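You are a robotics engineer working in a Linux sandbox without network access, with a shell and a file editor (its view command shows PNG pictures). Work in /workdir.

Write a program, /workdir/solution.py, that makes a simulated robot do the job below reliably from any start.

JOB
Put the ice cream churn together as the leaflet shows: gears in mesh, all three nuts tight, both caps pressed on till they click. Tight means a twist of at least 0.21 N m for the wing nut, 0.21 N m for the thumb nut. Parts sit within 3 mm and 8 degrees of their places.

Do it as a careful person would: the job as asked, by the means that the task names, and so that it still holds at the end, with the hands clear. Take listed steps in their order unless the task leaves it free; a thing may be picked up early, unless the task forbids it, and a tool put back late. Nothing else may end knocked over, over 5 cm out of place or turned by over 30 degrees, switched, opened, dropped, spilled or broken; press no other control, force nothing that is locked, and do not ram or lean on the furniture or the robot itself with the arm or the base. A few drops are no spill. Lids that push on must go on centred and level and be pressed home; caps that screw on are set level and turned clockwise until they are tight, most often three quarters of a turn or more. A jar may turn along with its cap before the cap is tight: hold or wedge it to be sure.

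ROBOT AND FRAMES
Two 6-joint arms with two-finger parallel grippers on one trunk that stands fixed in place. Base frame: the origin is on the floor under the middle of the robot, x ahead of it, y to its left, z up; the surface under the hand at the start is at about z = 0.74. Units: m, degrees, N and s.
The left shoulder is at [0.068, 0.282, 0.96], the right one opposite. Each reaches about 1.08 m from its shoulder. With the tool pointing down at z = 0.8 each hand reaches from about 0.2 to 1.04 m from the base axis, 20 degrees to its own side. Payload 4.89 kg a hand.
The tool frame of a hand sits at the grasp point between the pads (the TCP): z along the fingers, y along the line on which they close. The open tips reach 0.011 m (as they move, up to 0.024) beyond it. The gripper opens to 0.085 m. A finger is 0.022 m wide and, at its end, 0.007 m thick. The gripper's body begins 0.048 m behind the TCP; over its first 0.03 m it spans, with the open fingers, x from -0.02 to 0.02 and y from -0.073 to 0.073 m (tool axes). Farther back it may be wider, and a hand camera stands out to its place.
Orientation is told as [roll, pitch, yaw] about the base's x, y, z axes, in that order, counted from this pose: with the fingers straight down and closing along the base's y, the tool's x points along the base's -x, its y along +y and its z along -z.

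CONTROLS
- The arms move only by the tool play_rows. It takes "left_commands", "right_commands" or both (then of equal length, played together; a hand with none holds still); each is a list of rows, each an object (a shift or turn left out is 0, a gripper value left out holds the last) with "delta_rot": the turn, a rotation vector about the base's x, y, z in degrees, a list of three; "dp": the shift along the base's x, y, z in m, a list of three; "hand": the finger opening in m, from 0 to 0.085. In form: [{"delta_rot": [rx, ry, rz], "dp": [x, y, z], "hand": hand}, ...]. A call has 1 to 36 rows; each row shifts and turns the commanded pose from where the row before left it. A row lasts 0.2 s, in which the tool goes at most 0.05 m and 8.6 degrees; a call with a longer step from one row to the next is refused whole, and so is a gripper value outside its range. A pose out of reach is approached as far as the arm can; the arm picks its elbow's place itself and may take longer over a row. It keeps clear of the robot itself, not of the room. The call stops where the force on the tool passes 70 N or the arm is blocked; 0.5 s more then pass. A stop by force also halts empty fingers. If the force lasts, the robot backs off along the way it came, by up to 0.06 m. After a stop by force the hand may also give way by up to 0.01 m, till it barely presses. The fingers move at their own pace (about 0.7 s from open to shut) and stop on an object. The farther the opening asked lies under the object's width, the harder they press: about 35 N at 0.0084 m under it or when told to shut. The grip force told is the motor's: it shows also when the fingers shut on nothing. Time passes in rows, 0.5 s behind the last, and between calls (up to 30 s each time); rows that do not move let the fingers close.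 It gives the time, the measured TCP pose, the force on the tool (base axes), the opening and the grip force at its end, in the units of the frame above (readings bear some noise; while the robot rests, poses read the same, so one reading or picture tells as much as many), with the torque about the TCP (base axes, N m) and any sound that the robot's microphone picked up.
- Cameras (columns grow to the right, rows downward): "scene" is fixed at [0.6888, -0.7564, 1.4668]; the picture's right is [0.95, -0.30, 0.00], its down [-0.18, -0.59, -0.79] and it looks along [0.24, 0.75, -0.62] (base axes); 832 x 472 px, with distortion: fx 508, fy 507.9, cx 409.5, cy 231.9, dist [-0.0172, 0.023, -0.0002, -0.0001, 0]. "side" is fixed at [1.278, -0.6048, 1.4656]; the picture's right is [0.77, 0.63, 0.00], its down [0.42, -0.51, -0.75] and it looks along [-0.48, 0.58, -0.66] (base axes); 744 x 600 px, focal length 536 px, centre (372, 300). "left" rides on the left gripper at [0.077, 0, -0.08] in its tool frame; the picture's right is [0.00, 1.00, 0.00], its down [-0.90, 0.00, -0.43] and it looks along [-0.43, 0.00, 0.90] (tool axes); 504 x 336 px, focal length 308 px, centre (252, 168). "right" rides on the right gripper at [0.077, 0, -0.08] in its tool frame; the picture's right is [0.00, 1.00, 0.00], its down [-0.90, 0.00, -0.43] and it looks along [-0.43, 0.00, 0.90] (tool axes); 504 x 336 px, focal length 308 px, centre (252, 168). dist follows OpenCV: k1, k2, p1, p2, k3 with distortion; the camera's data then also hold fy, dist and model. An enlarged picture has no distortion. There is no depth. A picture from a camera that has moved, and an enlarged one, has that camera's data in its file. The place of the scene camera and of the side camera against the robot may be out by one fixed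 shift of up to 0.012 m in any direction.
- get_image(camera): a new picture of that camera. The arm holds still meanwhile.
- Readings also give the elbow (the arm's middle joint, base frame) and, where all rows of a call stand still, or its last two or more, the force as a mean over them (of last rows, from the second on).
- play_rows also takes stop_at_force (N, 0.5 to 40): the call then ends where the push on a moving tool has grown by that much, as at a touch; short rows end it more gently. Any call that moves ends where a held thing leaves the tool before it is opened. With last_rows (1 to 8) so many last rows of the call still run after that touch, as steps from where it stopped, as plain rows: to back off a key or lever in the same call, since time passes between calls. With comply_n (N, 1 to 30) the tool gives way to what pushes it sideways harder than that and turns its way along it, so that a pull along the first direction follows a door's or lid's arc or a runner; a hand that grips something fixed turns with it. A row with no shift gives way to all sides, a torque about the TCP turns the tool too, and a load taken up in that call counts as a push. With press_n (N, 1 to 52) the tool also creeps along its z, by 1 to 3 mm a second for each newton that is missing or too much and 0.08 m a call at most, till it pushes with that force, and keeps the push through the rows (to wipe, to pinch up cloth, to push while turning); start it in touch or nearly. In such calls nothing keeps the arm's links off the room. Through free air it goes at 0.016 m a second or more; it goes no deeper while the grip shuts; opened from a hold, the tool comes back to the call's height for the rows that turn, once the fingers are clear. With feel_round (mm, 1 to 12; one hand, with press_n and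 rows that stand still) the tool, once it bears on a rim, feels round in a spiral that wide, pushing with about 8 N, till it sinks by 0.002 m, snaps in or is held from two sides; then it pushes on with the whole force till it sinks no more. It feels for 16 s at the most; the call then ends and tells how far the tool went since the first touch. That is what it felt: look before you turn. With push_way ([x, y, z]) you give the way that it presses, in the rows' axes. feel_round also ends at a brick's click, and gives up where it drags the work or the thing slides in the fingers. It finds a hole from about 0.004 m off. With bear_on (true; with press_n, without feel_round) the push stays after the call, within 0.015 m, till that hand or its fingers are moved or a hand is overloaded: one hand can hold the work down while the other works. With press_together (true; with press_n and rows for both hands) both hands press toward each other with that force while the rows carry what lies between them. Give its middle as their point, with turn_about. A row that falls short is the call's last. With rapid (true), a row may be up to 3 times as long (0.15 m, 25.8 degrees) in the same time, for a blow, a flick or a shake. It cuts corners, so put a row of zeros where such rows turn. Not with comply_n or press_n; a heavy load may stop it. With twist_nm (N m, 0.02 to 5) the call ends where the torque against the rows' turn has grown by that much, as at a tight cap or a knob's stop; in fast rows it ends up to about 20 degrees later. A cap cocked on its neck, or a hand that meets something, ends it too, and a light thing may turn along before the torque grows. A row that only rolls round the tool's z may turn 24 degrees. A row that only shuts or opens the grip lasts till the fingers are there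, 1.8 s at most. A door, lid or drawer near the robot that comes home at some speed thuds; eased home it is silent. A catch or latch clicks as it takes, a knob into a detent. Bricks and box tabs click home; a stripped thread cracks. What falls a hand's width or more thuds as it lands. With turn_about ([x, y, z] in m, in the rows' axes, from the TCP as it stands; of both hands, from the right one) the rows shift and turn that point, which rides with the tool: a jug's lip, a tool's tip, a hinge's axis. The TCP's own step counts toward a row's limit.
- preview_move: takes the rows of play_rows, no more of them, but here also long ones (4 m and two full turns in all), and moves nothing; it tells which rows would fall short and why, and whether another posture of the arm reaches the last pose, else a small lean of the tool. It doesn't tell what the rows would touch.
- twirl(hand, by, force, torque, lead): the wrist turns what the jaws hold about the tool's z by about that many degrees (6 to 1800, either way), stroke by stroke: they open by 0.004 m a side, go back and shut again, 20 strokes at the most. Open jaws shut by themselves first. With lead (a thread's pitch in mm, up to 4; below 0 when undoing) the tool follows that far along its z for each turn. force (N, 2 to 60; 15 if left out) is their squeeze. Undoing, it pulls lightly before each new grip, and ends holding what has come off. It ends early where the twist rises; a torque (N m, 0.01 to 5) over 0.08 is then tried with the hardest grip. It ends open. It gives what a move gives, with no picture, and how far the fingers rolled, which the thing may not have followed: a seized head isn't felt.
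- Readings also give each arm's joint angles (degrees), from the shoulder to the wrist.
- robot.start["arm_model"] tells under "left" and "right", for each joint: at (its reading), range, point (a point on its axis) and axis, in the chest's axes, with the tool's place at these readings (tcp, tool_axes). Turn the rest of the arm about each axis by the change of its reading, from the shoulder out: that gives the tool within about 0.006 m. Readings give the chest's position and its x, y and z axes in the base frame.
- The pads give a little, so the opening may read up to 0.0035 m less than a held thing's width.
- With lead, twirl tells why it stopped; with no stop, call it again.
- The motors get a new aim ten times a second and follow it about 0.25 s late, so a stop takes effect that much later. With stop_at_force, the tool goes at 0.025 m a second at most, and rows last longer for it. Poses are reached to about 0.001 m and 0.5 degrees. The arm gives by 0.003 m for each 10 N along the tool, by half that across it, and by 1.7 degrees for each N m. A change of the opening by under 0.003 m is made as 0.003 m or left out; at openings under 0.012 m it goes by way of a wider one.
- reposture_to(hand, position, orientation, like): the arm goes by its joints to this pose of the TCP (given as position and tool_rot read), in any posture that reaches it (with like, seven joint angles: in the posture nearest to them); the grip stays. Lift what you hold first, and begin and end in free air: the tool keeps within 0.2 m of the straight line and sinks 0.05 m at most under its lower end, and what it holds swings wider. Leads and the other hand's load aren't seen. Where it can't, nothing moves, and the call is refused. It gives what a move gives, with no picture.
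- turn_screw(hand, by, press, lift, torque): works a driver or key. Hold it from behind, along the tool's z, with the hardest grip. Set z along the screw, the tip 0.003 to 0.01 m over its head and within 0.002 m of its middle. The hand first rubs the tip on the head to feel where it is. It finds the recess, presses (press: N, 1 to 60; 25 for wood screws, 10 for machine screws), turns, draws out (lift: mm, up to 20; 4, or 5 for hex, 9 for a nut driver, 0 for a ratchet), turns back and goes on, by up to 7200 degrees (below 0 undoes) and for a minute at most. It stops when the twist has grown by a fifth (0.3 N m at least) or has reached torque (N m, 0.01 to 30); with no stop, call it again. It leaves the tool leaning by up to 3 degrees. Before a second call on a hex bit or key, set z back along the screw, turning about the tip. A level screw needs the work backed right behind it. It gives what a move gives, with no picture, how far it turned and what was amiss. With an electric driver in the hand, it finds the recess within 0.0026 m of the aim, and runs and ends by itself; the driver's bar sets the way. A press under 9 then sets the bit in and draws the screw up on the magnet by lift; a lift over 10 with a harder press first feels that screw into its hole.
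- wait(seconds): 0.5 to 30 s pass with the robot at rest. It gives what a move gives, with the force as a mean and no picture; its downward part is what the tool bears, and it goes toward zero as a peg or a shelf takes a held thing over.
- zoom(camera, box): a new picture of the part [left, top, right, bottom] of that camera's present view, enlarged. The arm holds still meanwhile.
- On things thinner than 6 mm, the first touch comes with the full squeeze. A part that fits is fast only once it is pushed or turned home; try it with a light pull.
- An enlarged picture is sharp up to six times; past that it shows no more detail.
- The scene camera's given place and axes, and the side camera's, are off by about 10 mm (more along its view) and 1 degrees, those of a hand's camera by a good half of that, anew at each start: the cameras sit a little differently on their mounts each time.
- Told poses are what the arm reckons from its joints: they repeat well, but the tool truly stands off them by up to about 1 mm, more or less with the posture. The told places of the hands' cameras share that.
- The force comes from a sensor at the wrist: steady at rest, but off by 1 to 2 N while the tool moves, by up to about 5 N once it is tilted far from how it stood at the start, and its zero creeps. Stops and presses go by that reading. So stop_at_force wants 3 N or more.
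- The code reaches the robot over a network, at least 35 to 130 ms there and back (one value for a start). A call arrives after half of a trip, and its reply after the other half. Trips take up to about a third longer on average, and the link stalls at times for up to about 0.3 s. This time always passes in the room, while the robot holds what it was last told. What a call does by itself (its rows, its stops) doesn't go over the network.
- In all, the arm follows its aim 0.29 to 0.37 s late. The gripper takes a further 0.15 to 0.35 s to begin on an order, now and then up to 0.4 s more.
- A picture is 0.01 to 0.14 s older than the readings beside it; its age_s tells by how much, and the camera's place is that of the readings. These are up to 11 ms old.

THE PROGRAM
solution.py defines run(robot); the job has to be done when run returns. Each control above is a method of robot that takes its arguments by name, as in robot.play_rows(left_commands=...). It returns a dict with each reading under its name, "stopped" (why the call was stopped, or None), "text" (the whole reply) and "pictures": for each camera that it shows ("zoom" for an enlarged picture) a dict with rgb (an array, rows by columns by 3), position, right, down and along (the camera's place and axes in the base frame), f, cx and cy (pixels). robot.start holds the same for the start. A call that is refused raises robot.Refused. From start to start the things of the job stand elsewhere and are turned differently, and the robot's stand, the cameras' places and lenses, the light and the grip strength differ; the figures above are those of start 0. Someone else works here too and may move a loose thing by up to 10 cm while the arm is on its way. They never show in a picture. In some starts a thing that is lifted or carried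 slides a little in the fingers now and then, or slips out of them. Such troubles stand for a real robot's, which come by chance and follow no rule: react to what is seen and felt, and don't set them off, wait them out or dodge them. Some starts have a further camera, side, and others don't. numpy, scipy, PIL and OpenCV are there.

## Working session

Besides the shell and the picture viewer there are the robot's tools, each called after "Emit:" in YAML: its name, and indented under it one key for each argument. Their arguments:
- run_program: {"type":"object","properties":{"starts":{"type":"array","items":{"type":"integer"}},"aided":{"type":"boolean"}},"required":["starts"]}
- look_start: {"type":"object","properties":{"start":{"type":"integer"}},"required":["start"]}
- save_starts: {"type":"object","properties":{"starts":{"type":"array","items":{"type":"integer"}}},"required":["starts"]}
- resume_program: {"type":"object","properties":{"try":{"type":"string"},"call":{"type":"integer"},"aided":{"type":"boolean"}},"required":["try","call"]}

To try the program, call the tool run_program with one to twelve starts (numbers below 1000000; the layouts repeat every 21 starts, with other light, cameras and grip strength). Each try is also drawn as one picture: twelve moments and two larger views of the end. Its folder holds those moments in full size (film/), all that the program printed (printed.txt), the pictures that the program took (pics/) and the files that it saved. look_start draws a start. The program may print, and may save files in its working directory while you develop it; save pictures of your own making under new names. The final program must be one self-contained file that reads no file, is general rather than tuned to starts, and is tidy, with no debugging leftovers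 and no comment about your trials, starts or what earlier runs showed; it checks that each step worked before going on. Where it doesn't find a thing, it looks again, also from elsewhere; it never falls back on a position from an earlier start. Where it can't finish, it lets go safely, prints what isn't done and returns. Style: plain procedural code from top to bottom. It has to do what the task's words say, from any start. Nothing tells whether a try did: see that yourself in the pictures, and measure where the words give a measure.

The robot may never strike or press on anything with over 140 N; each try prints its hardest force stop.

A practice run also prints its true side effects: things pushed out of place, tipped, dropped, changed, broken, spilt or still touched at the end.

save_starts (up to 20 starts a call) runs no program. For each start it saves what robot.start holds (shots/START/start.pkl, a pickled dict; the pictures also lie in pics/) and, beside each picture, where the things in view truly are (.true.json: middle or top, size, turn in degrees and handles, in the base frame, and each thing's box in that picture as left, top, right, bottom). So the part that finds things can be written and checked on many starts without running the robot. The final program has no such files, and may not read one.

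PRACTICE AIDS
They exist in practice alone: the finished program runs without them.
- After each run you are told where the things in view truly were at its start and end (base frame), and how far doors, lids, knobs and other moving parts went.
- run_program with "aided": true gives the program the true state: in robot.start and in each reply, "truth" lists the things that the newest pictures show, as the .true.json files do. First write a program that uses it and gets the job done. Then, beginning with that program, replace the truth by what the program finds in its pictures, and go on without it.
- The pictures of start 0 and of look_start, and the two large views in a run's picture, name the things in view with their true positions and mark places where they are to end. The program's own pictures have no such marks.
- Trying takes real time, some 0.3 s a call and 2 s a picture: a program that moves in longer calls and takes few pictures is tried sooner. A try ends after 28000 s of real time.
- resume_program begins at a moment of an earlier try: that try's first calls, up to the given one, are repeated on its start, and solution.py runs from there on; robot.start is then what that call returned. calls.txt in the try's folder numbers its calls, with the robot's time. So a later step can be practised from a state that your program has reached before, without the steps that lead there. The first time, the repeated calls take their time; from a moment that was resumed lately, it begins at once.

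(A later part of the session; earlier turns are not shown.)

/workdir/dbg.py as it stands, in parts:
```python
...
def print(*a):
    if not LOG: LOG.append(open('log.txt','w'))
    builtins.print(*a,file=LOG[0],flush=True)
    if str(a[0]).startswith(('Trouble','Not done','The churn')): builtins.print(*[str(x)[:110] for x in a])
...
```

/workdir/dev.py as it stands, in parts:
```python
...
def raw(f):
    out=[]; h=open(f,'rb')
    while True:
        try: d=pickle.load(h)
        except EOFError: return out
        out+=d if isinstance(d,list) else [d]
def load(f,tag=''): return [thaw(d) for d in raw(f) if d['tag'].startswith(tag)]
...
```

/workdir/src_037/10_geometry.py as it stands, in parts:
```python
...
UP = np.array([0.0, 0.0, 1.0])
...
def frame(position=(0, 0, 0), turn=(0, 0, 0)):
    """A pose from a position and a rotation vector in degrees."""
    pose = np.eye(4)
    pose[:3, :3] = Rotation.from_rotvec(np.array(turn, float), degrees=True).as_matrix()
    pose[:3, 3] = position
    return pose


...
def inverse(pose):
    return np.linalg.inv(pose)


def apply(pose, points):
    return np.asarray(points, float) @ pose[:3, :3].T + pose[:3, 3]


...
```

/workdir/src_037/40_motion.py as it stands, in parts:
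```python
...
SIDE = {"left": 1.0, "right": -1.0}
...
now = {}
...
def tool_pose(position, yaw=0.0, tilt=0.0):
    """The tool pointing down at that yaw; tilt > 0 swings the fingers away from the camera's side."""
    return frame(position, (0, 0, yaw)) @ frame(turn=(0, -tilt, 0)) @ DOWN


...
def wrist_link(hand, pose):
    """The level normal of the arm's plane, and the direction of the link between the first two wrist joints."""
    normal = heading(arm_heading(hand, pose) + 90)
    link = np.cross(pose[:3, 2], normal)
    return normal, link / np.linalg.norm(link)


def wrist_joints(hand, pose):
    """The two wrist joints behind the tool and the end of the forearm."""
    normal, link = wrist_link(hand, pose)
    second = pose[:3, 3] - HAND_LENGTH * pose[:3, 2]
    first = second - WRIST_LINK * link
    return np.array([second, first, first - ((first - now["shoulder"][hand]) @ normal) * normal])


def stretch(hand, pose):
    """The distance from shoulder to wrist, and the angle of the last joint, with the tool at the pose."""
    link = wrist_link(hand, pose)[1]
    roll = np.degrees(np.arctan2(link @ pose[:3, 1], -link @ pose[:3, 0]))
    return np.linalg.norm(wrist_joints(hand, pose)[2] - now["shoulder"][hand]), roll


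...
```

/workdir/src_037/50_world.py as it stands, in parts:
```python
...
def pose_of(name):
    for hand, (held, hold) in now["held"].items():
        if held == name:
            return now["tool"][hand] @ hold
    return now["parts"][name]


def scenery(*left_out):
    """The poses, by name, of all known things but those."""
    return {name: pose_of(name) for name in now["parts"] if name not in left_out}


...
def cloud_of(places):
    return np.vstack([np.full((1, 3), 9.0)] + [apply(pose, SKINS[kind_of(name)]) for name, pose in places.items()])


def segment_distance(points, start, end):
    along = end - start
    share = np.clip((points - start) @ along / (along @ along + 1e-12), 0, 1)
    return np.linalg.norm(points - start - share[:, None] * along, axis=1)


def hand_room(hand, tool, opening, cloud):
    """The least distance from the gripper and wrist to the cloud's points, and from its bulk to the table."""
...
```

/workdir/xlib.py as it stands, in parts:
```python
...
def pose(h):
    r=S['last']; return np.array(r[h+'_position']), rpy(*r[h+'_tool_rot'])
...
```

Emit:
run_program:
  starts: [14,3,17,12,18,19,1]
  aided: true

```text
start 14: the program ran to its end; ended at 1998 s after 1111 calls; force stops 0; side effects: none; picture: runs/037_start14/film.png
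truly, at the start (base frame, m): churn tub middle [0.878, 0.024, 0.826], turned -86.0 degrees; cream can middle [0.919, 0.227, 0.799], turned -85.0 degrees; dasher middle [0.954, 0.421, 0.84], turned -77.0 degrees; scraper slat middle [0.89, 0.432, 0.793], turned -77.0 degrees; scraper slat middle [0.901, 0.383, 0.793], turned -77.0 degrees; can lid middle [0.724, 0.238, 0.752], turned -75.0 degrees; gear frame middle [0.722, -0.067, 0.761], turned -89.0 degrees; large gear middle [1.063, -0.088, 0.749], turned -69.0 degrees; small gear middle [0.932, -0.262, 0.768], turned -73.0 degrees; crank arm middle [0.85, -0.236, 0.768], turned -79.0 degrees; crank grip middle [0.942, -0.335, 0.758], turned -73.0 degrees; wing nut middle [0.815, 0.321, 0.75], turned -87.0 degrees; wing nut middle [0.821, 0.427, 0.75], turned -91.0 degrees; shaft cap middle [0.748, -0.238, 0.747], turned -125.0 degrees; thumb nut middle [0.805, -0.146, 0.748], turned -113.0 degrees; grip cap middle [0.827, -0.33, 0.747], turned -85.0 degrees
truly, at the end (base frame, m): churn tub middle [0.719, 0.01, 0.826], turned -90.0 degrees; cream can middle [0.719, 0.01, 0.811], turned -114.0 degrees; dasher middle [0.719, 0.011, 0.842], turned -88.0 degrees; scraper slat middle [0.718, 0.042, 0.815], turned -90.0 degrees; scraper slat middle [0.72, -0.021, 0.815], turned -88.0 degrees; can lid middle [0.719, 0.01, 0.876], turned -90.0 degrees; gear frame middle [0.719, 0.011, 0.911], turned -90.0 degrees; large gear middle [0.719, 0.011, 0.909], turned -90.0 degrees; small gear middle [0.719, -0.04, 0.929], turned 9.0 degrees; crank arm middle [0.688, -0.047, 0.964], turned -167.0 degrees; crank grip middle [0.654, -0.055, 0.963], turned -46.0 degrees; wing nut middle [0.719, -0.1, 0.909], turned -54.0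 degrees; wing nut middle [0.719, 0.12, 0.909], turned 157.0 degrees; shaft cap middle [0.719, 0.011, 0.925], turned -124.0 degrees; thumb nut middle [0.718, -0.04, 0.954], turned 104.0 degrees; grip cap middle [0.653, -0.055, 0.988], turned -57.0 degrees
Trouble: the tub is not where it was
Trouble: the tub is not where it was
Trouble: the tub is not where it was
Trouble: the tub is not where it was
Trouble: there is no room to take the large gear
The churn is put together.

start 3: the program ran to its end; ended at 1427 s after 852 calls; force stops 0; side effects: none; picture: runs/037_start3/film.png
truly, at the start (base frame, m): churn tub middle [0.871, 0.033, 0.826], turned -88.0 degrees; cream can middle [1.037, 0.151, 0.799], turned -96.0 degrees; dasher middle [1.004, 0.364, 0.84], turned -95.0 degrees; scraper slat middle [0.947, 0.394, 0.793], turned -95.0 degrees; scraper slat middle [0.942, 0.345, 0.793], turned -95.0 degrees; can lid middle [0.819, 0.255, 0.752], turned -91.0 degrees; gear frame middle [0.696, 0.001, 0.761], turned -79.0 degrees; large gear middle [0.95, -0.162, 0.749], turned -79.0 degrees; small gear middle [0.959, -0.256, 0.768], turned -74.0 degrees; crank arm middle [0.861, -0.234, 0.768], turned -73.0 degrees; crank grip middle [0.848, -0.385, 0.758], turned -125.0 degrees; wing nut middle [0.723, 0.326, 0.75], turned -117.0 degrees; wing nut middle [0.744, 0.391, 0.75], turned -85.0 degrees; shaft cap middle [0.67, -0.156, 0.747], turned -81.0 degrees; thumb nut middle [0.771, -0.162, 0.748], turned -108.0 degrees; grip cap middle [0.764, -0.259, 0.747], turned -121.0 degrees
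truly, at the end (base frame, m): churn tub middle [0.724, 0.018, 0.826], turned -85.0 degrees; cream can middle [0.723, 0.018, 0.811], turned -91.0 degrees; dasher middle [0.724, 0.018, 0.842], turned -86.0 degrees; scraper slat middle [0.722, 0.049, 0.815], turned 95.0 degrees; scraper slat middle [0.726, -0.014, 0.815], turned 94.0 degrees; can lid middle [0.724, 0.018, 0.877], turned -116.0 degrees; gear frame middle [0.723, 0.018, 0.911], turned -85.0 degrees; large gear middle [0.724, 0.018, 0.909], turned -86.0 degrees; small gear middle [0.727, -0.032, 0.929], turned -76.0 degrees; crank arm middle [0.697, -0.042, 0.964], turned -162.0 degrees; crank grip middle [0.663, -0.052, 0.963], turned -108.0 degrees; wing nut middle [0.733, -0.091, 0.909], turned 137.0 degrees; wing nut middle [0.714, 0.128, 0.909], turned 153.0 degrees; shaft cap middle [0.724, 0.018, 0.925], turned -91.0 degrees; thumb nut middle [0.727, -0.032, 0.954], turned 128.0 degrees; grip cap middle [0.663, -0.053, 0.988], turned -73.0 degrees
The churn is put together.

start 17: the program ran to its end; ended at 1509 s after 885 calls; force stops 0; side effects: none; picture: runs/037_start17/film.png
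truly, at the start (base frame, m): churn tub middle [0.92, 0.003, 0.826], turned -86.0 degrees; cream can middle [0.947, 0.215, 0.799], turned -66.0 degrees; dasher middle [0.94, 0.401, 0.84], turned -99.0 degrees; scraper slat middle [0.884, 0.435, 0.793], turned -99.0 degrees; scraper slat middle [0.876, 0.385, 0.793], turned -99.0 degrees; can lid middle [0.719, 0.208, 0.752], turned -72.0 degrees; gear frame middle [0.691, -0.006, 0.761], turned -102.0 degrees; large gear middle [0.992, -0.192, 0.749], turned -93.0 degrees; small gear middle [0.963, -0.309, 0.768], turned -101.0 degrees; crank arm middle [0.873, -0.227, 0.768], turned -97.0 degrees; crank grip middle [0.906, -0.334, 0.758], turned -113.0 degrees; wing nut middle [0.745, 0.305, 0.75], turned -59.0 degrees; wing nut middle [0.794, 0.427, 0.75], turned -120.0 degrees; shaft cap middle [0.792, -0.219, 0.747], turned -86.0 degrees; thumb nut middle [0.781, -0.171, 0.748], turned -81.0 degrees; grip cap middle [0.701, -0.233, 0.747], turned -67.0 degrees
truly, at the end (base frame, m): churn tub middle [0.719, 0.009, 0.826], turned -90.0 degrees; cream can middle [0.72, 0.009, 0.811], turned -97.0 degrees; dasher middle [0.719, 0.008, 0.842], turned -91.0 degrees; scraper slat middle [0.72, 0.04, 0.815], turned 89.0 degrees; scraper slat middle [0.719, -0.024, 0.815], turned 89.0 degrees; can lid middle [0.72, 0.009, 0.877], turned -57.0 degrees; gear frame middle [0.719, 0.009, 0.911], turned -91.0 degrees; large gear middle [0.72, 0.009, 0.909], turned -90.0 degrees; small gear middle [0.718, -0.042, 0.929], turned -83.0 degrees; crank arm middle [0.687, -0.047, 0.964], turned -170.0 degrees; crank grip middle [0.653, -0.053, 0.963], turned -94.0 degrees; wing nut middle [0.72, 0.119, 0.909], turned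 -30.0 degrees; wing nut middle [0.718, -0.101, 0.909], turned 132.0 degrees; shaft cap middle [0.72, 0.008, 0.925], turned -87.0 degrees; thumb nut middle [0.717, -0.042, 0.954], turned 127.0 degrees; grip cap middle [0.652, -0.053, 0.988], turned -41.0 degrees
Trouble: the shaft cap is not where it was
The churn is put together.

start 12: the program ran to its end; ended at 1444 s after 859 calls; force stops 0; side effects: none; picture: runs/037_start12/film.png
truly, at the start (base frame, m): churn tub middle [0.877, 0.004, 0.826], turned -86.0 degrees; cream can middle [0.98, 0.207, 0.799], turned -100.0 degrees; dasher middle [0.989, 0.403, 0.84], turned -65.0 degrees; scraper slat middle [0.924, 0.4, 0.793], turned -65.0 degrees; scraper slat middle [0.945, 0.355, 0.793], turned -65.0 degrees; can lid middle [0.809, 0.254, 0.752], turned -89.0 degrees; gear frame middle [0.699, -0.046, 0.761], turned -86.0 degrees; large gear middle [0.945, -0.19, 0.749], turned -91.0 degrees; small gear middle [0.949, -0.269, 0.768], turned -105.0 degrees; crank arm middle [0.864, -0.24, 0.768], turned -109.0 degrees; crank grip middle [0.948, -0.327, 0.758], turned -78.0 degrees; wing nut middle [0.72, 0.349, 0.75], turned -62.0 degrees; wing nut middle [0.808, 0.444, 0.75], turned -56.0 degrees; shaft cap middle [0.708, -0.203, 0.747], turned -61.0 degrees; thumb nut middle [0.776, -0.201, 0.748], turned -67.0 degrees; grip cap middle [0.688, -0.317, 0.747], turned -99.0 degrees
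truly, at the end (base frame, m): churn tub middle [0.721, 0.01, 0.826], turned -91.0 degrees; cream can middle [0.72, 0.011, 0.811], turned 170.0 degrees; dasher middle [0.721, 0.011, 0.842], turned -89.0 degrees; scraper slat middle [0.719, 0.044, 0.815], turned -89.0 degrees; scraper slat middle [0.721, -0.021, 0.815], turned -89.0 degrees; can lid middle [0.721, 0.011, 0.877], turned -105.0 degrees; gear frame middle [0.721, 0.011, 0.911], turned -91.0 degrees; large gear middle [0.721, 0.011, 0.909], turned -89.0 degrees; small gear middle [0.72, -0.04, 0.929], turned -83.0 degrees; crank arm middle [0.69, -0.046, 0.964], turned -169.0 degrees; crank grip middle [0.655, -0.053, 0.963], turned -52.0 degrees; wing nut middle [0.719, -0.1, 0.909], turned -46.0 degrees; wing nut middle [0.722, 0.12, 0.909], turned -31.0 degrees; shaft cap middle [0.721, 0.011, 0.925], turned -61.0 degrees; thumb nut middle [0.72, -0.04, 0.954], turned -62.0 degrees; grip cap middle [0.654, -0.053, 0.988], turned -73.0 degrees
The churn is put together.

start 18: the program ran to its end; ended at 2349 s after 1206 calls; force stops 0; side effects: none; picture: runs/037_start18/film.png
truly, at the start (base frame, m): churn tub middle [0.926, 0.033, 0.826], turned -85.0 degrees; cream can middle [0.955, 0.248, 0.799], turned -98.0 degrees; dasher middle [0.944, 0.413, 0.84], turned -104.0 degrees; scraper slat middle [0.891, 0.452, 0.793], turned -104.0 degrees; scraper slat middle [0.879, 0.403, 0.793], turned -104.0 degrees; can lid middle [0.757, 0.247, 0.752], turned -87.0 degrees; gear frame middle [0.72, -0.064, 0.761], turned -98.0 degrees; large gear middle [0.953, -0.168, 0.749], turned -99.0 degrees; small gear middle [0.941, -0.281, 0.768], turned -79.0 degrees; crank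 arm middle [0.862, -0.245, 0.768], turned -85.0 degrees; crank grip middle [0.841, -0.378, 0.758], turned -56.0 degrees; wing nut middle [0.707, 0.349, 0.75], turned -67.0 degrees; wing nut middle [0.783, 0.446, 0.75], turned -112.0 degrees; shaft cap middle [0.747, -0.269, 0.747], turned -76.0 degrees; thumb nut middle [0.861, -0.152, 0.748], turned -84.0 degrees; grip cap middle [0.842, -0.328, 0.747], turned -71.0 degrees
truly, at the end (base frame, m): churn tub middle [0.719, 0.01, 0.826], turned -89.0 degrees; cream can middle [0.718, 0.01, 0.811], turned -142.0 degrees; dasher middle [0.719, 0.01, 0.842], turned -88.0 degrees; scraper slat middle [0.717, 0.042, 0.815], turned 92.0 degrees; scraper slat middle [0.72, -0.022, 0.815], turned 92.0 degrees; can lid middle [0.719, 0.01, 0.877], turned -101.0 degrees; gear frame middle [0.72, 0.01, 0.911], turned -89.0 degrees; large gear middle [0.718, 0.01, 0.909], turned -86.0 degrees; small gear middle [0.721, -0.041, 0.928], turned -78.0 degrees; crank arm middle [0.681, -0.049, 0.953], turned -167.0 degrees; crank grip middle [0.841, -0.378, 0.758], turned -56.0 degrees; wing nut middle [0.717, 0.12, 0.909], turned -24.0 degrees; wing nut middle [0.721, -0.1, 0.909], turned 139.0 degrees; shaft cap middle [0.719, 0.01, 0.925], turned -76.0 degrees; thumb nut middle [0.861, -0.152, 0.748], turned -84.0 degrees; grip cap middle [0.842, -0.328, 0.747], turned -71.0 degrees
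Trouble: the hand missed the thumb nut
Trouble: the hand missed the thumb nut
Trouble: the hand missed the thumb nut
Trouble: the hand missed the thumb nut
Trouble: the stand can't be looked at
Trouble: the hand missed the thumb nut
Trouble: the hand missed the thumb nut
Trouble: the stand can't be looked at
Trouble: the stand can't be looked at
Trouble: the hand missed the thumb nut
Trouble: the hand missed the thumb nut
Not done: thumb nut, grip, grip cap

start 19: the program ran to its end; ended at 1644 s after 975 calls; force stops 0; side effects: none; picture: runs/037_start19/film.png
truly, at the start (base frame, m): churn tub middle [0.903, 0.021, 0.826], turned -96.0 degrees; cream can middle [0.977, 0.242, 0.799], turned -92.0 degrees; dasher middle [0.963, 0.4, 0.84], turned -68.0 degrees; scraper slat middle [0.898, 0.401, 0.793], turned -68.0 degrees; scraper slat middle [0.917, 0.354, 0.793], turned -68.0 degrees; can lid middle [0.705, 0.174, 0.752], turned -113.0 degrees; gear frame middle [0.716, -0.055, 0.761], turned -87.0 degrees; large gear middle [0.906, -0.188, 0.749], turned -89.0 degrees; small gear middle [0.898, -0.263, 0.768], turned -97.0 degrees; crank arm middle [0.836, -0.206, 0.768], turned -91.0 degrees; crank grip middle [0.773, -0.34, 0.758], turned -110.0 degrees; wing nut middle [0.748, 0.322, 0.75], turned -58.0 degrees; wing nut middle [0.708, 0.307, 0.75], turned -85.0 degrees; shaft cap middle [0.767, -0.269, 0.747], turned -73.0 degrees; thumb nut middle [0.776, -0.211, 0.748], turned -99.0 degrees; grip cap middle [0.905, -0.355, 0.747], turned -74.0 degrees
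truly, at the end (base frame, m): churn tub middle [0.721, 0.008, 0.826], turned -91.0 degrees; cream can middle [0.721, 0.008, 0.811], turned -168.0 degrees; dasher middle [0.721, 0.008, 0.842], turned -93.0 degrees; scraper slat middle [0.723, 0.04, 0.815], turned -93.0 degrees; scraper slat middle [0.72, -0.024, 0.815], turned -93.0 degrees; can lid middle [0.721, 0.008, 0.877], turned -115.0 degrees; gear frame middle [0.721, 0.008, 0.911], turned -91.0 degrees; large gear middle [0.722, 0.008, 0.909], turned -91.0 degrees; small gear middle [0.719, -0.042, 0.929], turned -84.0 degrees; crank arm middle [0.689, -0.048, 0.964], turned -170.0 degrees; crank grip middle [0.654, -0.053, 0.963], turned -81.0 degrees; wing nut middle [0.718, -0.102, 0.909], turned 169.0 degrees; wing nut middle [0.724, 0.118, 0.909], turned -31.0 degrees; shaft cap middle [0.721, 0.008, 0.925], turned -75.0 degrees; thumb nut middle [0.719, -0.043, 0.954], turned -96.0 degrees; grip cap middle [0.653, -0.054, 0.988], turned -64.0 degrees
Trouble: the frame can't be felt where it should be
The churn is put together.

start 1: the program ran to its end; ended at 1326 s after 636 calls; force stops 0; side effects: none; picture: runs/037_start1/film.png
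truly, at the start (base frame, m): churn tub middle [0.906, 0.04, 0.826], turned -91.0 degrees; cream can middle [0.926, 0.258, 0.799], turned -82.0 degrees; dasher middle [0.953, 0.405, 0.84], turned -88.0 degrees; scraper slat middle [0.893, 0.428, 0.793], turned -88.0 degrees; scraper slat middle [0.894, 0.378, 0.793], turned -88.0 degrees; can lid middle [0.733, 0.234, 0.752], turned -91.0 degrees; gear frame middle [0.7, 0.003, 0.761], turned -107.0 degrees; large gear middle [0.957, -0.162, 0.749], turned -94.0 degrees; small gear middle [0.945, -0.282, 0.768], turned -71.0 degrees; crank arm middle [0.875, -0.222, 0.768], turned -103.0 degrees; crank grip middle [0.897, -0.38, 0.758], turned -64.0 degrees; wing nut middle [0.83, 0.323, 0.75], turned -96.0 degrees; wing nut middle [0.835, 0.375, 0.75], turned -98.0 degrees; shaft cap middle [0.705, -0.194, 0.747], turned -129.0 degrees; thumb nut middle [0.843, -0.134, 0.748], turned -87.0 degrees; grip cap middle [0.704, -0.275, 0.747], turned -123.0 degrees
truly, at the end (base frame, m): churn tub middle [0.722, 0.008, 0.826], turned -91.0 degrees; cream can middle [0.722, 0.006, 0.811], turned -113.0 degrees; dasher middle [0.722, 0.005, 0.842], turned -91.0 degrees; scraper slat middle [0.986, 0.44, 0.793], turned 114.0 degrees; scraper slat middle [0.721, -0.027, 0.815], turned 89.0 degrees; can lid middle [0.733, 0.234, 0.752], turned -91.0 degrees; gear frame middle [0.785, -0.328, 0.761], turned 90.0 degrees; large gear middle [0.957, -0.162, 0.749], turned -94.0 degrees; small gear middle [0.945, -0.282, 0.768], turned -71.0 degrees; crank arm middle [0.875, -0.222, 0.768], turned -103.0 degrees; crank grip middle [0.897, -0.38, 0.758], turned -64.0 degrees; wing nut middle [0.83, 0.323, 0.75], turned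 -96.0 degrees; wing nut middle [0.833, 0.37, 0.75], turned -91.0 degrees; shaft cap middle [0.705, -0.194, 0.747], turned -129.0 degrees; thumb nut middle [0.843, -0.134, 0.748], turned -87.0 degrees; grip cap middle [0.704, -0.275, 0.747], turned -123.0 degrees
Trouble: the slat 2 is not where it was
Trouble: the stand is not where it was
Trouble: the slat 2 is not where it was
Trouble: the slat 2 can't be found
Trouble: there is no room to take the slat 2
Trouble: the slat 2 can't be found
Trouble: there is no room to take the slat 2
Trouble: there is no room to take the slat 2
Not done: slat 2, lid, frame, wing nut 1, wing nut 2, large gear, small gear, shaft cap, crank, thumb nut, gri
```

```bash
cd /workdir; sort -k2 -n mon.txt | tail -1; grep -h "peak MB" runs/037*/log.txt; grep -n -A45 "fitted crank" runs/037_start18/log.txt | cut -c1-230
```

```text
13:29:46 2237
peak MB 380 cpu s 727
peak MB 335 cpu s 152
peak MB 371 cpu s 458
peak MB 338 cpu s 185
peak MB 321 cpu s 742
peak MB 325 cpu s 160
peak MB 336 cpu s 164
222:  fitted crank [ 50.7   1.7 196.9] yaw -78.2 lean [0. 0.]
223:   TRUTH fitted crank off [ 0.5  0.1 -0.1] tilt 0 yaw -167.0 est [721.3 -40.5 936.1] yaw -167.5 lean [0. 0.]
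224-CHECK crank call 743 t 1220.3 real 1797
225-  #749 settle3 small gear 0.77 [721.1 -40.3 899.3] yaw 12.5 lean [0. 0.] moved [ 0.5  0.3 -0.2] -0.7
226-  #753 settle2 thumb nut 0.72 [ 860.5 -151.9  740.1] yaw 0.0 lean [0. 0.] moved [-0.5  0.1  0.2] 0.0
227-  #754 NEWS play_rows ['right hand out of reach, approached as far as the arm can: row 9 (row 9: the arm would meet the other arm; short by 0.001 m and 7.0 degrees)']
228-  #755 settle1 thumb nut 0.73 [ 860.3 -151.6  740.1] yaw 0.0 lean [0. 0.] moved [-0.2  0.2  0. ] 0.0
229-  #757 NEWS play_rows ['right hand out of reach, approached as far as the arm can: row 1 (row 1: the arm would meet the other arm; short by 0.025 m and 0.0 degrees)']
230-  #758 NEWS play_rows ['right hand out of reach, approached as far as the arm can: row 1 (row 1: the arm would meet the other arm; short by 0.028 m and 0.0 degrees)']
231-  #759 NEWS play_rows ['right hand out of reach, approached as far as the arm can: row 1 (row 1: the arm would meet the other arm; short by 0.028 m and 0.0 degrees)']
232-  #760 NEWS play_rows ['right hand out of reach, approached as far as the arm can: row 1 (row 1: the arm would meet the other arm; short by 0.028 m and 0.0 degrees)']
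233-  MISS 0.0 0.0264
234-Trouble: the hand missed the thumb nut
235-   truth churn tub [0.719, 0.01, 0.826] 0 -89.0
236-   truth cream can [0.719, 0.01, 0.811] 0 -142.0
237-   truth dasher [0.719, 0.01, 0.842] 0 -89.0
238-   truth scraper slat [0.718, 0.041, 0.815] 0 91.0
239-   truth scraper slat [0.719, -0.022, 0.815] 0 91.0
240-   truth can lid [0.719, 0.01, 0.877] 1 -101.0
241-   truth gear frame [0.72, 0.01, 0.911] 0 -89.0
242-   truth large gear [0.72, 0.01, 0.909] 0 -89.0
243-   truth small gear [0.721, -0.041, 0.928] 0 -77.0
244-   truth crank arm [0.692, -0.047, 0.964] 0 -167.0
245-   truth crank grip [0.841, -0.378, 0.758] 0 -56.0
246-   truth wing nut [0.717, 0.12, 0.909] 0 -25.0
247-   truth wing nut [0.721, -0.1, 0.909] 0 138.0
248-   truth shaft cap [0.719, 0.01, 0.925] 0 -77.0
249-   truth thumb nut [0.861, -0.152, 0.748] 0 -84.0
250-   truth grip cap [0.842, -0.328, 0.747] 0 -71.0
251-  spot tub 2 0.52 [719, 11, 91]
252-  spot stand 2 0.34 [909, 399, -12]
253-  spot grip cap 2 0.82 [842, -328, 0]
254-  spot grip 2 0.73 [841, -378, 0]
255-  guesses stand [(889, 430, 752, 0), (939, 419, 752, 0), (915, 425, 752, 0), (878, 403, 752, 0), (911, 396, 752, 0)] 16s
256-  #782 NEWS play_rows ['right hand out of reach, approached as far as the arm can: row 11 (row 11: the arm would meet the other arm; short by 0.02 m and 3.0 degrees)']
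257-  #784 NEWS play_rows ['right hand out of reach, approached as far as the arm can: row 1 (row 1: the arm would meet the other arm; short by 0.032 m and 6.0 degrees)']
258-  #786 NEWS play_rows ['right hand out of reach, approached as far as the arm can: row 1 (row 1: the arm would meet the other arm; short by 0.008 m and 6.0 degrees)']
259-  #787 lie stand 0.81 [915. 421. 752.] lean 0 from [889. 430. 752.] 0 3s
260-  guesses thumb nut [(861, -152, 747, 0), (657, 21, 888, 92), (1089, -523, 754, 92), (1120, -339, 747, 0), (654, -22, 881, 0)] 27s
261-  #793 lie thumb nut 0.68 [ 860. -152.  748.] lean 0 from [ 861. -152.  747.] 0 2s
262-  #799 settle3 small gear 0.61 [721.1 -40.6 899.7] yaw 12.8 lean [0. 0.] moved [ 0.5 -0.5 -0.3] 0.1
263-  #803 settle2 thumb nut 0.60 [ 860.2 -151.7  740.1] yaw -10.5 lean [0. 0.] moved [-0.2  0.1 -0.2] 0.0
264-  #805 settle1 thumb nut 0.76 [ 860.4 -151.4  740.1] yaw -10.5 lean [0. 0.] moved [0.3 0.3 0. ] 0.0
265-  #807 NEWS play_rows ['right hand out of reach, approached as far as the arm can: row 1 (row 1: the arm would meet the other arm; short by 0.025 m and 0.0 degrees)']
266-  #808 NEWS play_rows ['right hand out of reach, approached as far as the arm can: row 1 (row 1: the arm would meet the other arm; short by 0.029 m and 0.0 degrees)']
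267-  #809 NEWS play_rows ['right hand out of reach, approached as far as the arm can: row 1 (row 1: the arm would meet the other arm; short by 0.029 m and 0.0 degrees)']
268-  #810 NEWS play_rows ['right hand out of reach, approached as far as the arm can: row 1 (row 1: the arm would meet the other arm; short by 0.029 m and 0.0 degrees)']
```

```bash
cd /workdir; grep -h "NEWS" runs/03*/log.txt | grep -v heard | sed 's/.*NEWS//; s/[0-9.]\+/N/g' | sort | uniq -c; grep -c "other arm" runs/03*/log.txt | grep -v ":0"; sed -n 752,761p runs/037_start18/calls.txt | cut -c1-300; cat > t20.py <<'E'
from dev import *
def links(hand,pose):
    J=wrist_joints(hand,pose); S=now['shoulder'][hand]; d=J[2]-S; L=np.linalg.norm(d); a=(0.425**2-0.392**2+L*L)/2/L; u=d/L
    up=UP-u*u[2]; up/=np.linalg.norm(up); E=S+a*u+np.sqrt(max(0,0.425**2-a*a))*up
    return [pose[:3,3]-0.05*pose[:3,2],*J,E,S]
def dist(A,B):
    out=[]
    for i in range(5):
        P=np.linspace(A[i],A[i+1],30)
        out.append([segment_distance(P,B[j],B[j+1]).min() for j in range(5)])
    return np.array(out)
if __name__=='__main__':
  for run in sorted(glob.glob('runs/03[07]_*')):
    try: D=raw(run+'/views.pkl')
    except Exception: continue
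    D=[d for d in D if d['tag']=='slide thumb nut' and 'gripper' in d['parts']]
    for d in D[:2]:
        T=d['tools']; M=dist(links('right',T['right']),links('left',T['left'])); print(run,T['right'][:3,3],M.min().round(3),np.unravel_index(M.argmin(),M.shape))
  n,st=pickle.load(open('runs/037_start18/state_crank.pkl','rb')); Lf=st['tool']['left']
  print(np.array(links('left',Lf)))
  R=tool_pose((.860,-.152,.735+.028)); print(np.array(links('right',R))); print(dist(links('right',R),links('left',Lf)))
E
python3 t20.py
```

```text
      6  play_rows ['left hand out of reach, approached as far as the arm can: row N (row N: joint N at its end (N is at the shoulder); short by N m and N degrees)']
      3  play_rows ['left hand out of reach, approached as far as the arm can: row N (row N: the arm would meet the other arm; short by N m and N degrees)']
     73  play_rows ['right hand out of reach, approached as far as the arm can: row N (row N: the arm would meet the other arm; short by N m and N degrees)']
runs/037_start18/log.txt:76
752 1239.9 s play_rows
753 1240.0 s zoom
754 1243.5 s play_rows
755 1243.6 s zoom
756 1244.9 s play_rows
757 1245.8 s play_rows
758 1246.7 s play_rows
759 1247.6 s play_rows
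760 1248.5 s play_rows
761 1249.9 s play_rows
runs/030_start10 [ 0.789 -0.171  0.767] 0.154 (np.int64(1), np.int64(0))
runs/030_start11 [ 0.741 -0.178  0.767] 0.136 (np.int64(1), np.int64(0))
runs/030_start11 [ 0.719 -0.042  0.989] 0.132 (np.int64(0), np.int64(0))
runs/030_start4 [ 0.747 -0.195  0.767] 0.15 (np.int64(1), np.int64(0))
runs/030_start4 [ 0.719 -0.041  0.988] 0.131 (np.int64(0), np.int64(0))
runs/030_start7 [ 0.783 -0.202  0.767] 0.17 (np.int64(1), np.int64(0))
runs/030_start7 [ 0.72  -0.041  0.987] 0.131 (np.int64(0), np.int64(0))
runs/030_start9 [ 0.812 -0.209  0.768] 0.188 (np.int64(1), np.int64(0))
runs/030_start9 [ 0.723 -0.042  0.99 ] 0.132 (np.int64(0), np.int64(0))
runs/037_start12 [ 0.775 -0.201  0.767] 0.167 (np.int64(1), np.int64(0))
runs/037_start12 [ 0.721 -0.04   0.988] 0.134 (np.int64(0), np.int64(0))
runs/037_start14 [ 0.806 -0.146  0.768] 0.147 (np.int64(1), np.int64(0))
runs/037_start14 [ 0.719 -0.041  0.99 ] 0.132 (np.int64(0), np.int64(0))
runs/037_start17 [ 0.782 -0.173  0.767] 0.149 (np.int64(1), np.int64(0))
runs/037_start17 [ 0.718 -0.043  0.988] 0.13 (np.int64(0), np.int64(0))
runs/037_start19 [ 0.776 -0.209  0.767] 0.175 (np.int64(1), np.int64(0))
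runs/037_start19 [ 0.72  -0.042  0.988] 0.133 (np.int64(0), np.int64(0))
runs/037_start3 [ 0.774 -0.162  0.769] 0.15 (np.int64(1), np.int64(0))
runs/037_start3 [ 0.73  -0.032  0.992] 0.141 (np.int64(0), np.int64(0))
[[ 0.603 -0.067  0.992]
 [ 0.434 -0.104  1.075]
 [ 0.386 -0.061  0.998]
 [ 0.477  0.038  0.998]
 [ 0.272  0.226  1.274]
 [ 0.06   0.42   0.96 ]]
[[ 0.86  -0.152  0.813]
 [ 0.86  -0.152  1.005]
 [ 0.761 -0.168  1.005]
 [ 0.783 -0.301  1.005]
 [ 0.429 -0.359  1.162]
 [ 0.06  -0.42   0.96 ]]
[[0.271 0.435 0.428 0.428 0.749]
 [0.189 0.341 0.351 0.351 0.684]
 [0.189 0.341 0.351 0.351 0.684]
 [0.258 0.258 0.336 0.398 0.616]
 [0.27  0.27  0.336 0.432 0.616]]
```

```bash
cd /workdir; cat > t21.py <<'E'
from t20 import *
D=raw('runs/037_start18/views.pkl')
for d in D:
    if d['call']>745 and 'gripper' in d['parts'] and d['tag']=='settle thumb nut':
        T=d['tools']; M=dist(links('right',T['right']),links('left',T['left'])); print(d['call'],T['right'][:3,3],T['right'][:3,2],round(stretch('right',T['right'])[1]),M.min().round(3),np.unravel_index(M.argmin(),M.shape))
        if d['call']==755: print(np.array(links('right',T['right'])),'\n',M)
E
python3 t21.py | head -40; grep -n "joint . at its end" runs/03*/log.txt | cut -c1-220; ls runs/037_start18/film | head -20
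```

```text
753 [ 0.861 -0.151  0.804] [-0.004 -0.001 -1.   ] -70 0.197 (np.int64(1), np.int64(0))
753 [ 0.861 -0.151  0.804] [-0.004 -0.001 -1.   ] -70 0.197 (np.int64(1), np.int64(0))
755 [ 0.861 -0.151  0.796] [-0.003  0.002 -1.   ] -15 0.195 (np.int64(1), np.int64(0))
[[ 0.861 -0.152  0.846]
 [ 0.861 -0.152  1.038]
 [ 0.763 -0.168  1.039]
 [ 0.785 -0.301  1.039]
 [ 0.422 -0.36   1.175]
 [ 0.06  -0.42   0.96 ]] 
 [[0.272 0.432 0.429 0.429 0.739]
 [0.195 0.338 0.355 0.355 0.673]
 [0.195 0.338 0.355 0.355 0.673]
 [0.262 0.262 0.342 0.404 0.613]
 [0.275 0.275 0.341 0.439 0.613]]
803 [ 0.861 -0.151  0.805] [-0.002 -0.001 -1.   ] 70 0.197 (np.int64(1), np.int64(0))
803 [ 0.861 -0.151  0.805] [-0.002 -0.001 -1.   ] 70 0.197 (np.int64(1), np.int64(0))
805 [ 0.861 -0.151  0.796] [ 0.  0. -1.] 5 0.194 (np.int64(1), np.int64(0))
853 [ 0.861 -0.151  0.804] [-0.007 -0.002 -1.   ] 70 0.198 (np.int64(1), np.int64(0))
853 [ 0.861 -0.151  0.804] [-0.007 -0.002 -1.   ] 70 0.198 (np.int64(1), np.int64(0))
855 [ 0.861 -0.151  0.797] [-0.003 -0.005 -1.   ] 20 0.195 (np.int64(1), np.int64(0))
903 [ 0.861 -0.151  0.805] [-0.002 -0.003 -1.   ] 70 0.197 (np.int64(1), np.int64(0))
903 [ 0.861 -0.151  0.805] [-0.002 -0.003 -1.   ] 70 0.197 (np.int64(1), np.int64(0))
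905 [ 0.861 -0.151  0.795] [ 0.003  0.001 -1.   ] -5 0.193 (np.int64(1), np.int64(0))
969 [ 0.86  -0.153  0.805] [ 0.     0.002 -1.   ] -71 0.197 (np.int64(1), np.int64(0))
969 [ 0.86  -0.153  0.805] [ 0.     0.002 -1.   ] -71 0.197 (np.int64(1), np.int64(0))
971 [ 0.861 -0.153  0.796] [ 0.    -0.002 -1.   ] -6 0.194 (np.int64(1), np.int64(0))
1044 [ 0.861 -0.151  0.804] [-0.001 -0.005 -1.   ] -70 0.196 (np.int64(1), np.int64(0))
1044 [ 0.861 -0.151  0.804] [-0.001 -0.005 -1.   ] -70 0.196 (np.int64(1), np.int64(0))
1046 [ 0.861 -0.151  0.799] [-0.005 -0.005 -1.   ] -35 0.195 (np.int64(1), np.int64(0))
1115 [ 0.861 -0.151  0.805] [-0.001  0.004 -1.   ] -70 0.197 (np.int64(1), np.int64(0))
1115 [ 0.861 -0.151  0.805] [-0.001  0.004 -1.   ] -70 0.197 (np.int64(1), np.int64(0))
1117 [ 0.86  -0.151  0.796] [ 0.001  0.002 -1.   ] -6 0.194 (np.int64(1), np.int64(0))
1192 [ 0.86  -0.152  0.805] [-0.002 -0.001 -1.   ] -70 0.197 (np.int64(1), np.int64(0))
1192 [ 0.86  -0.152  0.805] [-0.002 -0.001 -1.   ] -70 0.197 (np.int64(1), np.int64(0))
1194 [ 0.86  -0.151  0.795] [-0.003 -0.001 -1.   ] -6 0.194 (np.int64(1), np.int64(0))
runs/034_start13/log.txt:286:  #899 NEWS play_rows ['left hand out of reach, approached as far as the arm can: row 24 (row 24: joint 3 at its end (1 is at the shoulder); short by 0.011 m and 0.0 degrees)']
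runs/034_start13/log.txt:362:  #1022 NEWS play_rows ['left hand out of reach, approached as far as the arm can: row 2 (row 2: joint 3 at its end (1 is at the shoulder); short by 0.004 m and 3.0 degrees)']
runs/034_start13/log.txt:363:  #1023 NEWS play_rows ['left hand out of reach, approached as far as the arm can: row 1 (row 1: joint 3 at its end (1 is at the shoulder); short by 0.003 m and 2.0 degrees)']
runs/034_start13/log.txt:364:  #1024 NEWS play_rows ['left hand out of reach, approached as far as the arm can: row 1 (row 1: joint 3 at its end (1 is at the shoulder); short by 0.004 m and 2.0 degrees)']
runs/034_start13/log.txt:365:  #1025 NEWS play_rows ['left hand out of reach, approached as far as the arm can: row 1 (row 1: joint 3 at its end (1 is at the shoulder); short by 0.021 m and 1.0 degrees)']
runs/034_start13/log.txt:366:  #1026 NEWS play_rows ['left hand out of reach, approached as far as the arm can: row 1 (row 1: joint 3 at its end (1 is at the shoulder); short by 0.025 m and 1.0 degrees)']
00_0s.png
01_54s.png
02_146s.png
03_243s.png
04_385s.png
05_595s.png
06_965s.png
07_1194s.png
08_1406s.png
09_1648s.png
10_1988s.png
11_2349s.png
```

View /workdir/runs/037_start18/film.png

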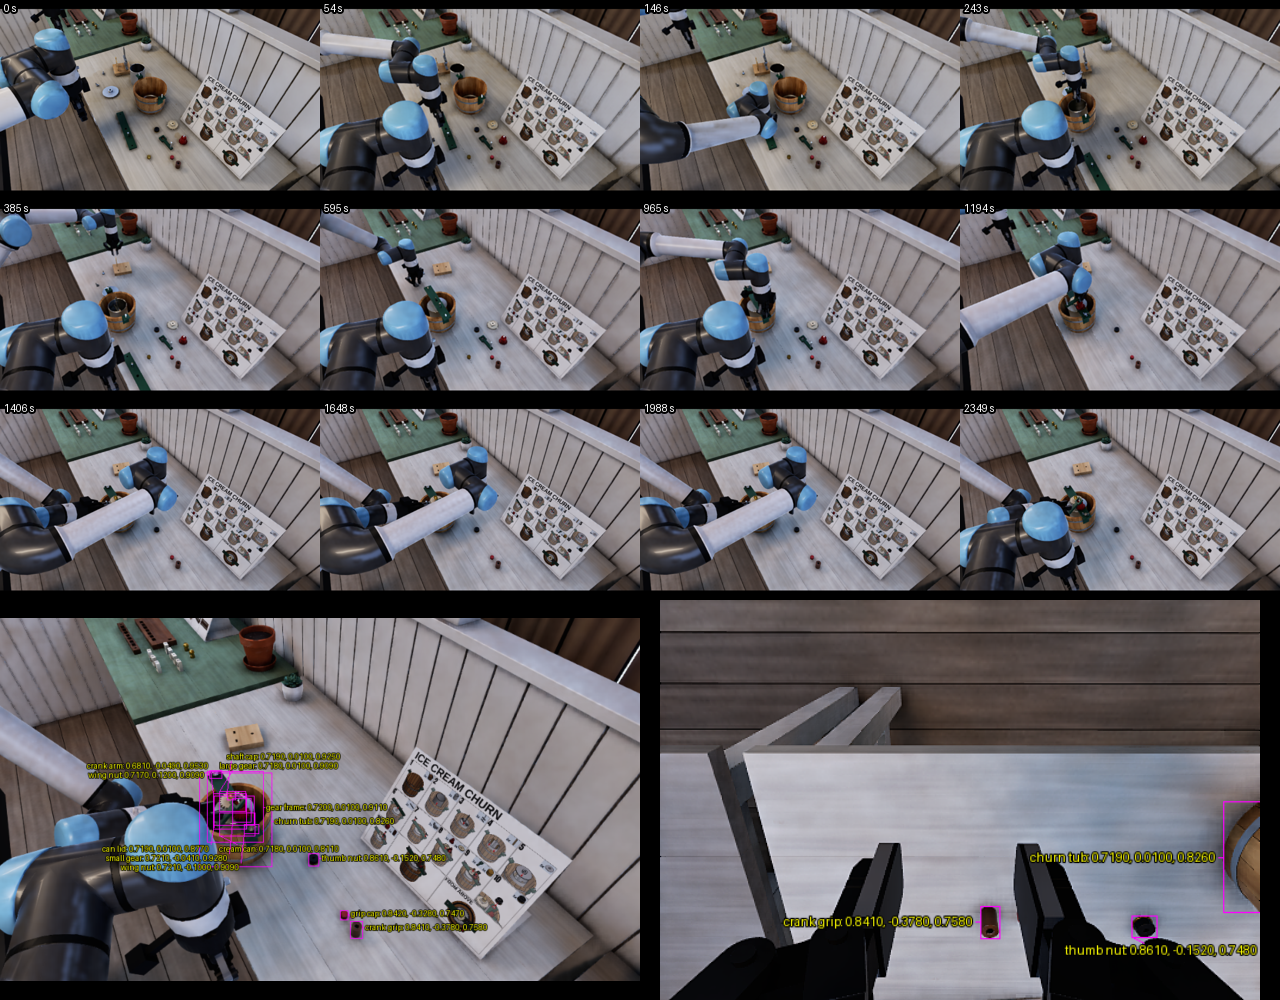

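```bash
cd /workdir; cat > t22.py <<'E'
from t20 import *
n,st=pickle.load(open('runs/037_start18/state_crank.pkl','rb')); now.update(st)
def elbow(hand,pose):
    E=links(hand,pose)[4]; nrm=wrist_link(hand,pose)[0]; return E, E-SIDE[hand]*0.138*nrm
cr=pose_of('crank'); print('right roll at crank', stretch('right',now['tool']['right']))
D=raw('runs/037_start18/views.pkl'); Rc=[d for d in D if d['tag']=='slide crank'][-1]
Rhub=cr@inverse(Rc['held']['right'][1]); print(inverse(cr)@Rhub)
for sw in (0,-15,-25,-35,-45):
  for tilt in (65,75):
    L=cr@tool_pose((0.066,0,0.028),180+sw,tilt)@frame((0,0,-0.012)); LL=links('left',L)
    cloud=cloud_of({'gripper':L}); nut=apply(pose_of('small gear'),(0,0,.0463+.01-.017))
    rooms=[hand_room('right',tool_pose(nut+0.034*UP,y),o,cloud) for y in range(0,360,20) for o in (.042,)]
    out=[]
    for p in ((.86,-.152,.79),(.86,-.152,.767),(.9,-.1,.767),(.9,0,.767),(.806,-.146,.767),(.783,-.202,.767)):
        R=tool_pose(p); E,E2=elbow('right',R); P=np.linspace(E,E2,10)
        out.append(min(segment_distance(P,LL[i],LL[i+1]).min() for i in range(4)))
    print(sw,tilt,'wrist',LL[1],'roll',np.round(stretch('left',L),2),'minroom',np.round(min(rooms),4),'hub',round(hand_room('right',Rhub,.04,cloud),4),round(hand_room('right',Rhub@frame(turn=(0,0,180)),.04,cloud),4),'elbow',np.round(out,3),'churn',round(hand_room('left',L,.03,cloud_of(scenery('crank','gripper'))),3))
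E
python3 t22.py
```

```text
right roll at crank (np.float64(0.7016607988938729), np.float64(-99.99836322424247))
[[ 1.    -0.003 -0.003 -0.001]
 [-0.003 -1.     0.     0.001]
 [-0.003 -0.    -1.     0.025]
 [ 0.     0.     0.     1.   ]]
0 65 wrist [ 0.432 -0.105  1.071] roll [  0.57 -31.22] minroom 0.0153 hub 0.025 0.025 elbow [0.16  0.153 0.096 0.086 0.189 0.227] churn 0.025
0 75 wrist [ 0.417 -0.108  1.03 ] roll [  0.58 -21.18] minroom 0.0164 hub 0.025 0.025 elbow [0.186 0.177 0.109 0.059 0.215 0.253] churn 0.025
-15 65 wrist [ 0.427 -0.045  1.071] roll [  0.53 -17.14] minroom 0.0133 hub 0.025 0.025 elbow [0.208 0.202 0.155 0.132 0.229 0.267] churn 0.025
-15 75 wrist [ 0.412 -0.044  1.03 ] roll [  0.54 -11.04] minroom 0.0144 hub 0.025 0.025 elbow [0.231 0.224 0.166 0.115 0.254 0.292] churn 0.025
-25 65 wrist [ 0.432 -0.005  1.071] roll [ 0.5  -9.95] minroom 0.0127 hub 0.025 0.025 elbow [0.244 0.238 0.193 0.161 0.262 0.299] churn 0.025
-25 75 wrist [ 0.417 -0.002  1.03 ] roll [ 0.51 -6.32] minroom 0.0136 hub 0.025 0.025 elbow [0.265 0.259 0.203 0.15  0.286 0.324] churn 0.025
-35 65 wrist [0.444 0.033 1.071] roll [ 0.49 -3.59] minroom 0.0121 hub 0.025 0.025 elbow [0.28  0.275 0.226 0.188 0.297 0.333] churn 0.025
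-35 75 wrist [0.43  0.039 1.03 ] roll [ 0.49 -2.26] minroom 0.0132 hub 0.025 0.025 elbow [0.299 0.293 0.235 0.181 0.32  0.358] churn 0.025
-45 65 wrist [0.463 0.069 1.071] roll [0.48 2.53] minroom 0.0112 hub 0.025 0.025 elbow [0.312 0.306 0.254 0.211 0.332 0.368] churn 0.025
-45 75 wrist [0.45  0.077 1.03 ] roll [0.48 1.59] minroom 0.0128 hub 0.025 0.025 elbow [0.328 0.321 0.262 0.208 0.352 0.39 ] churn 0.025
```

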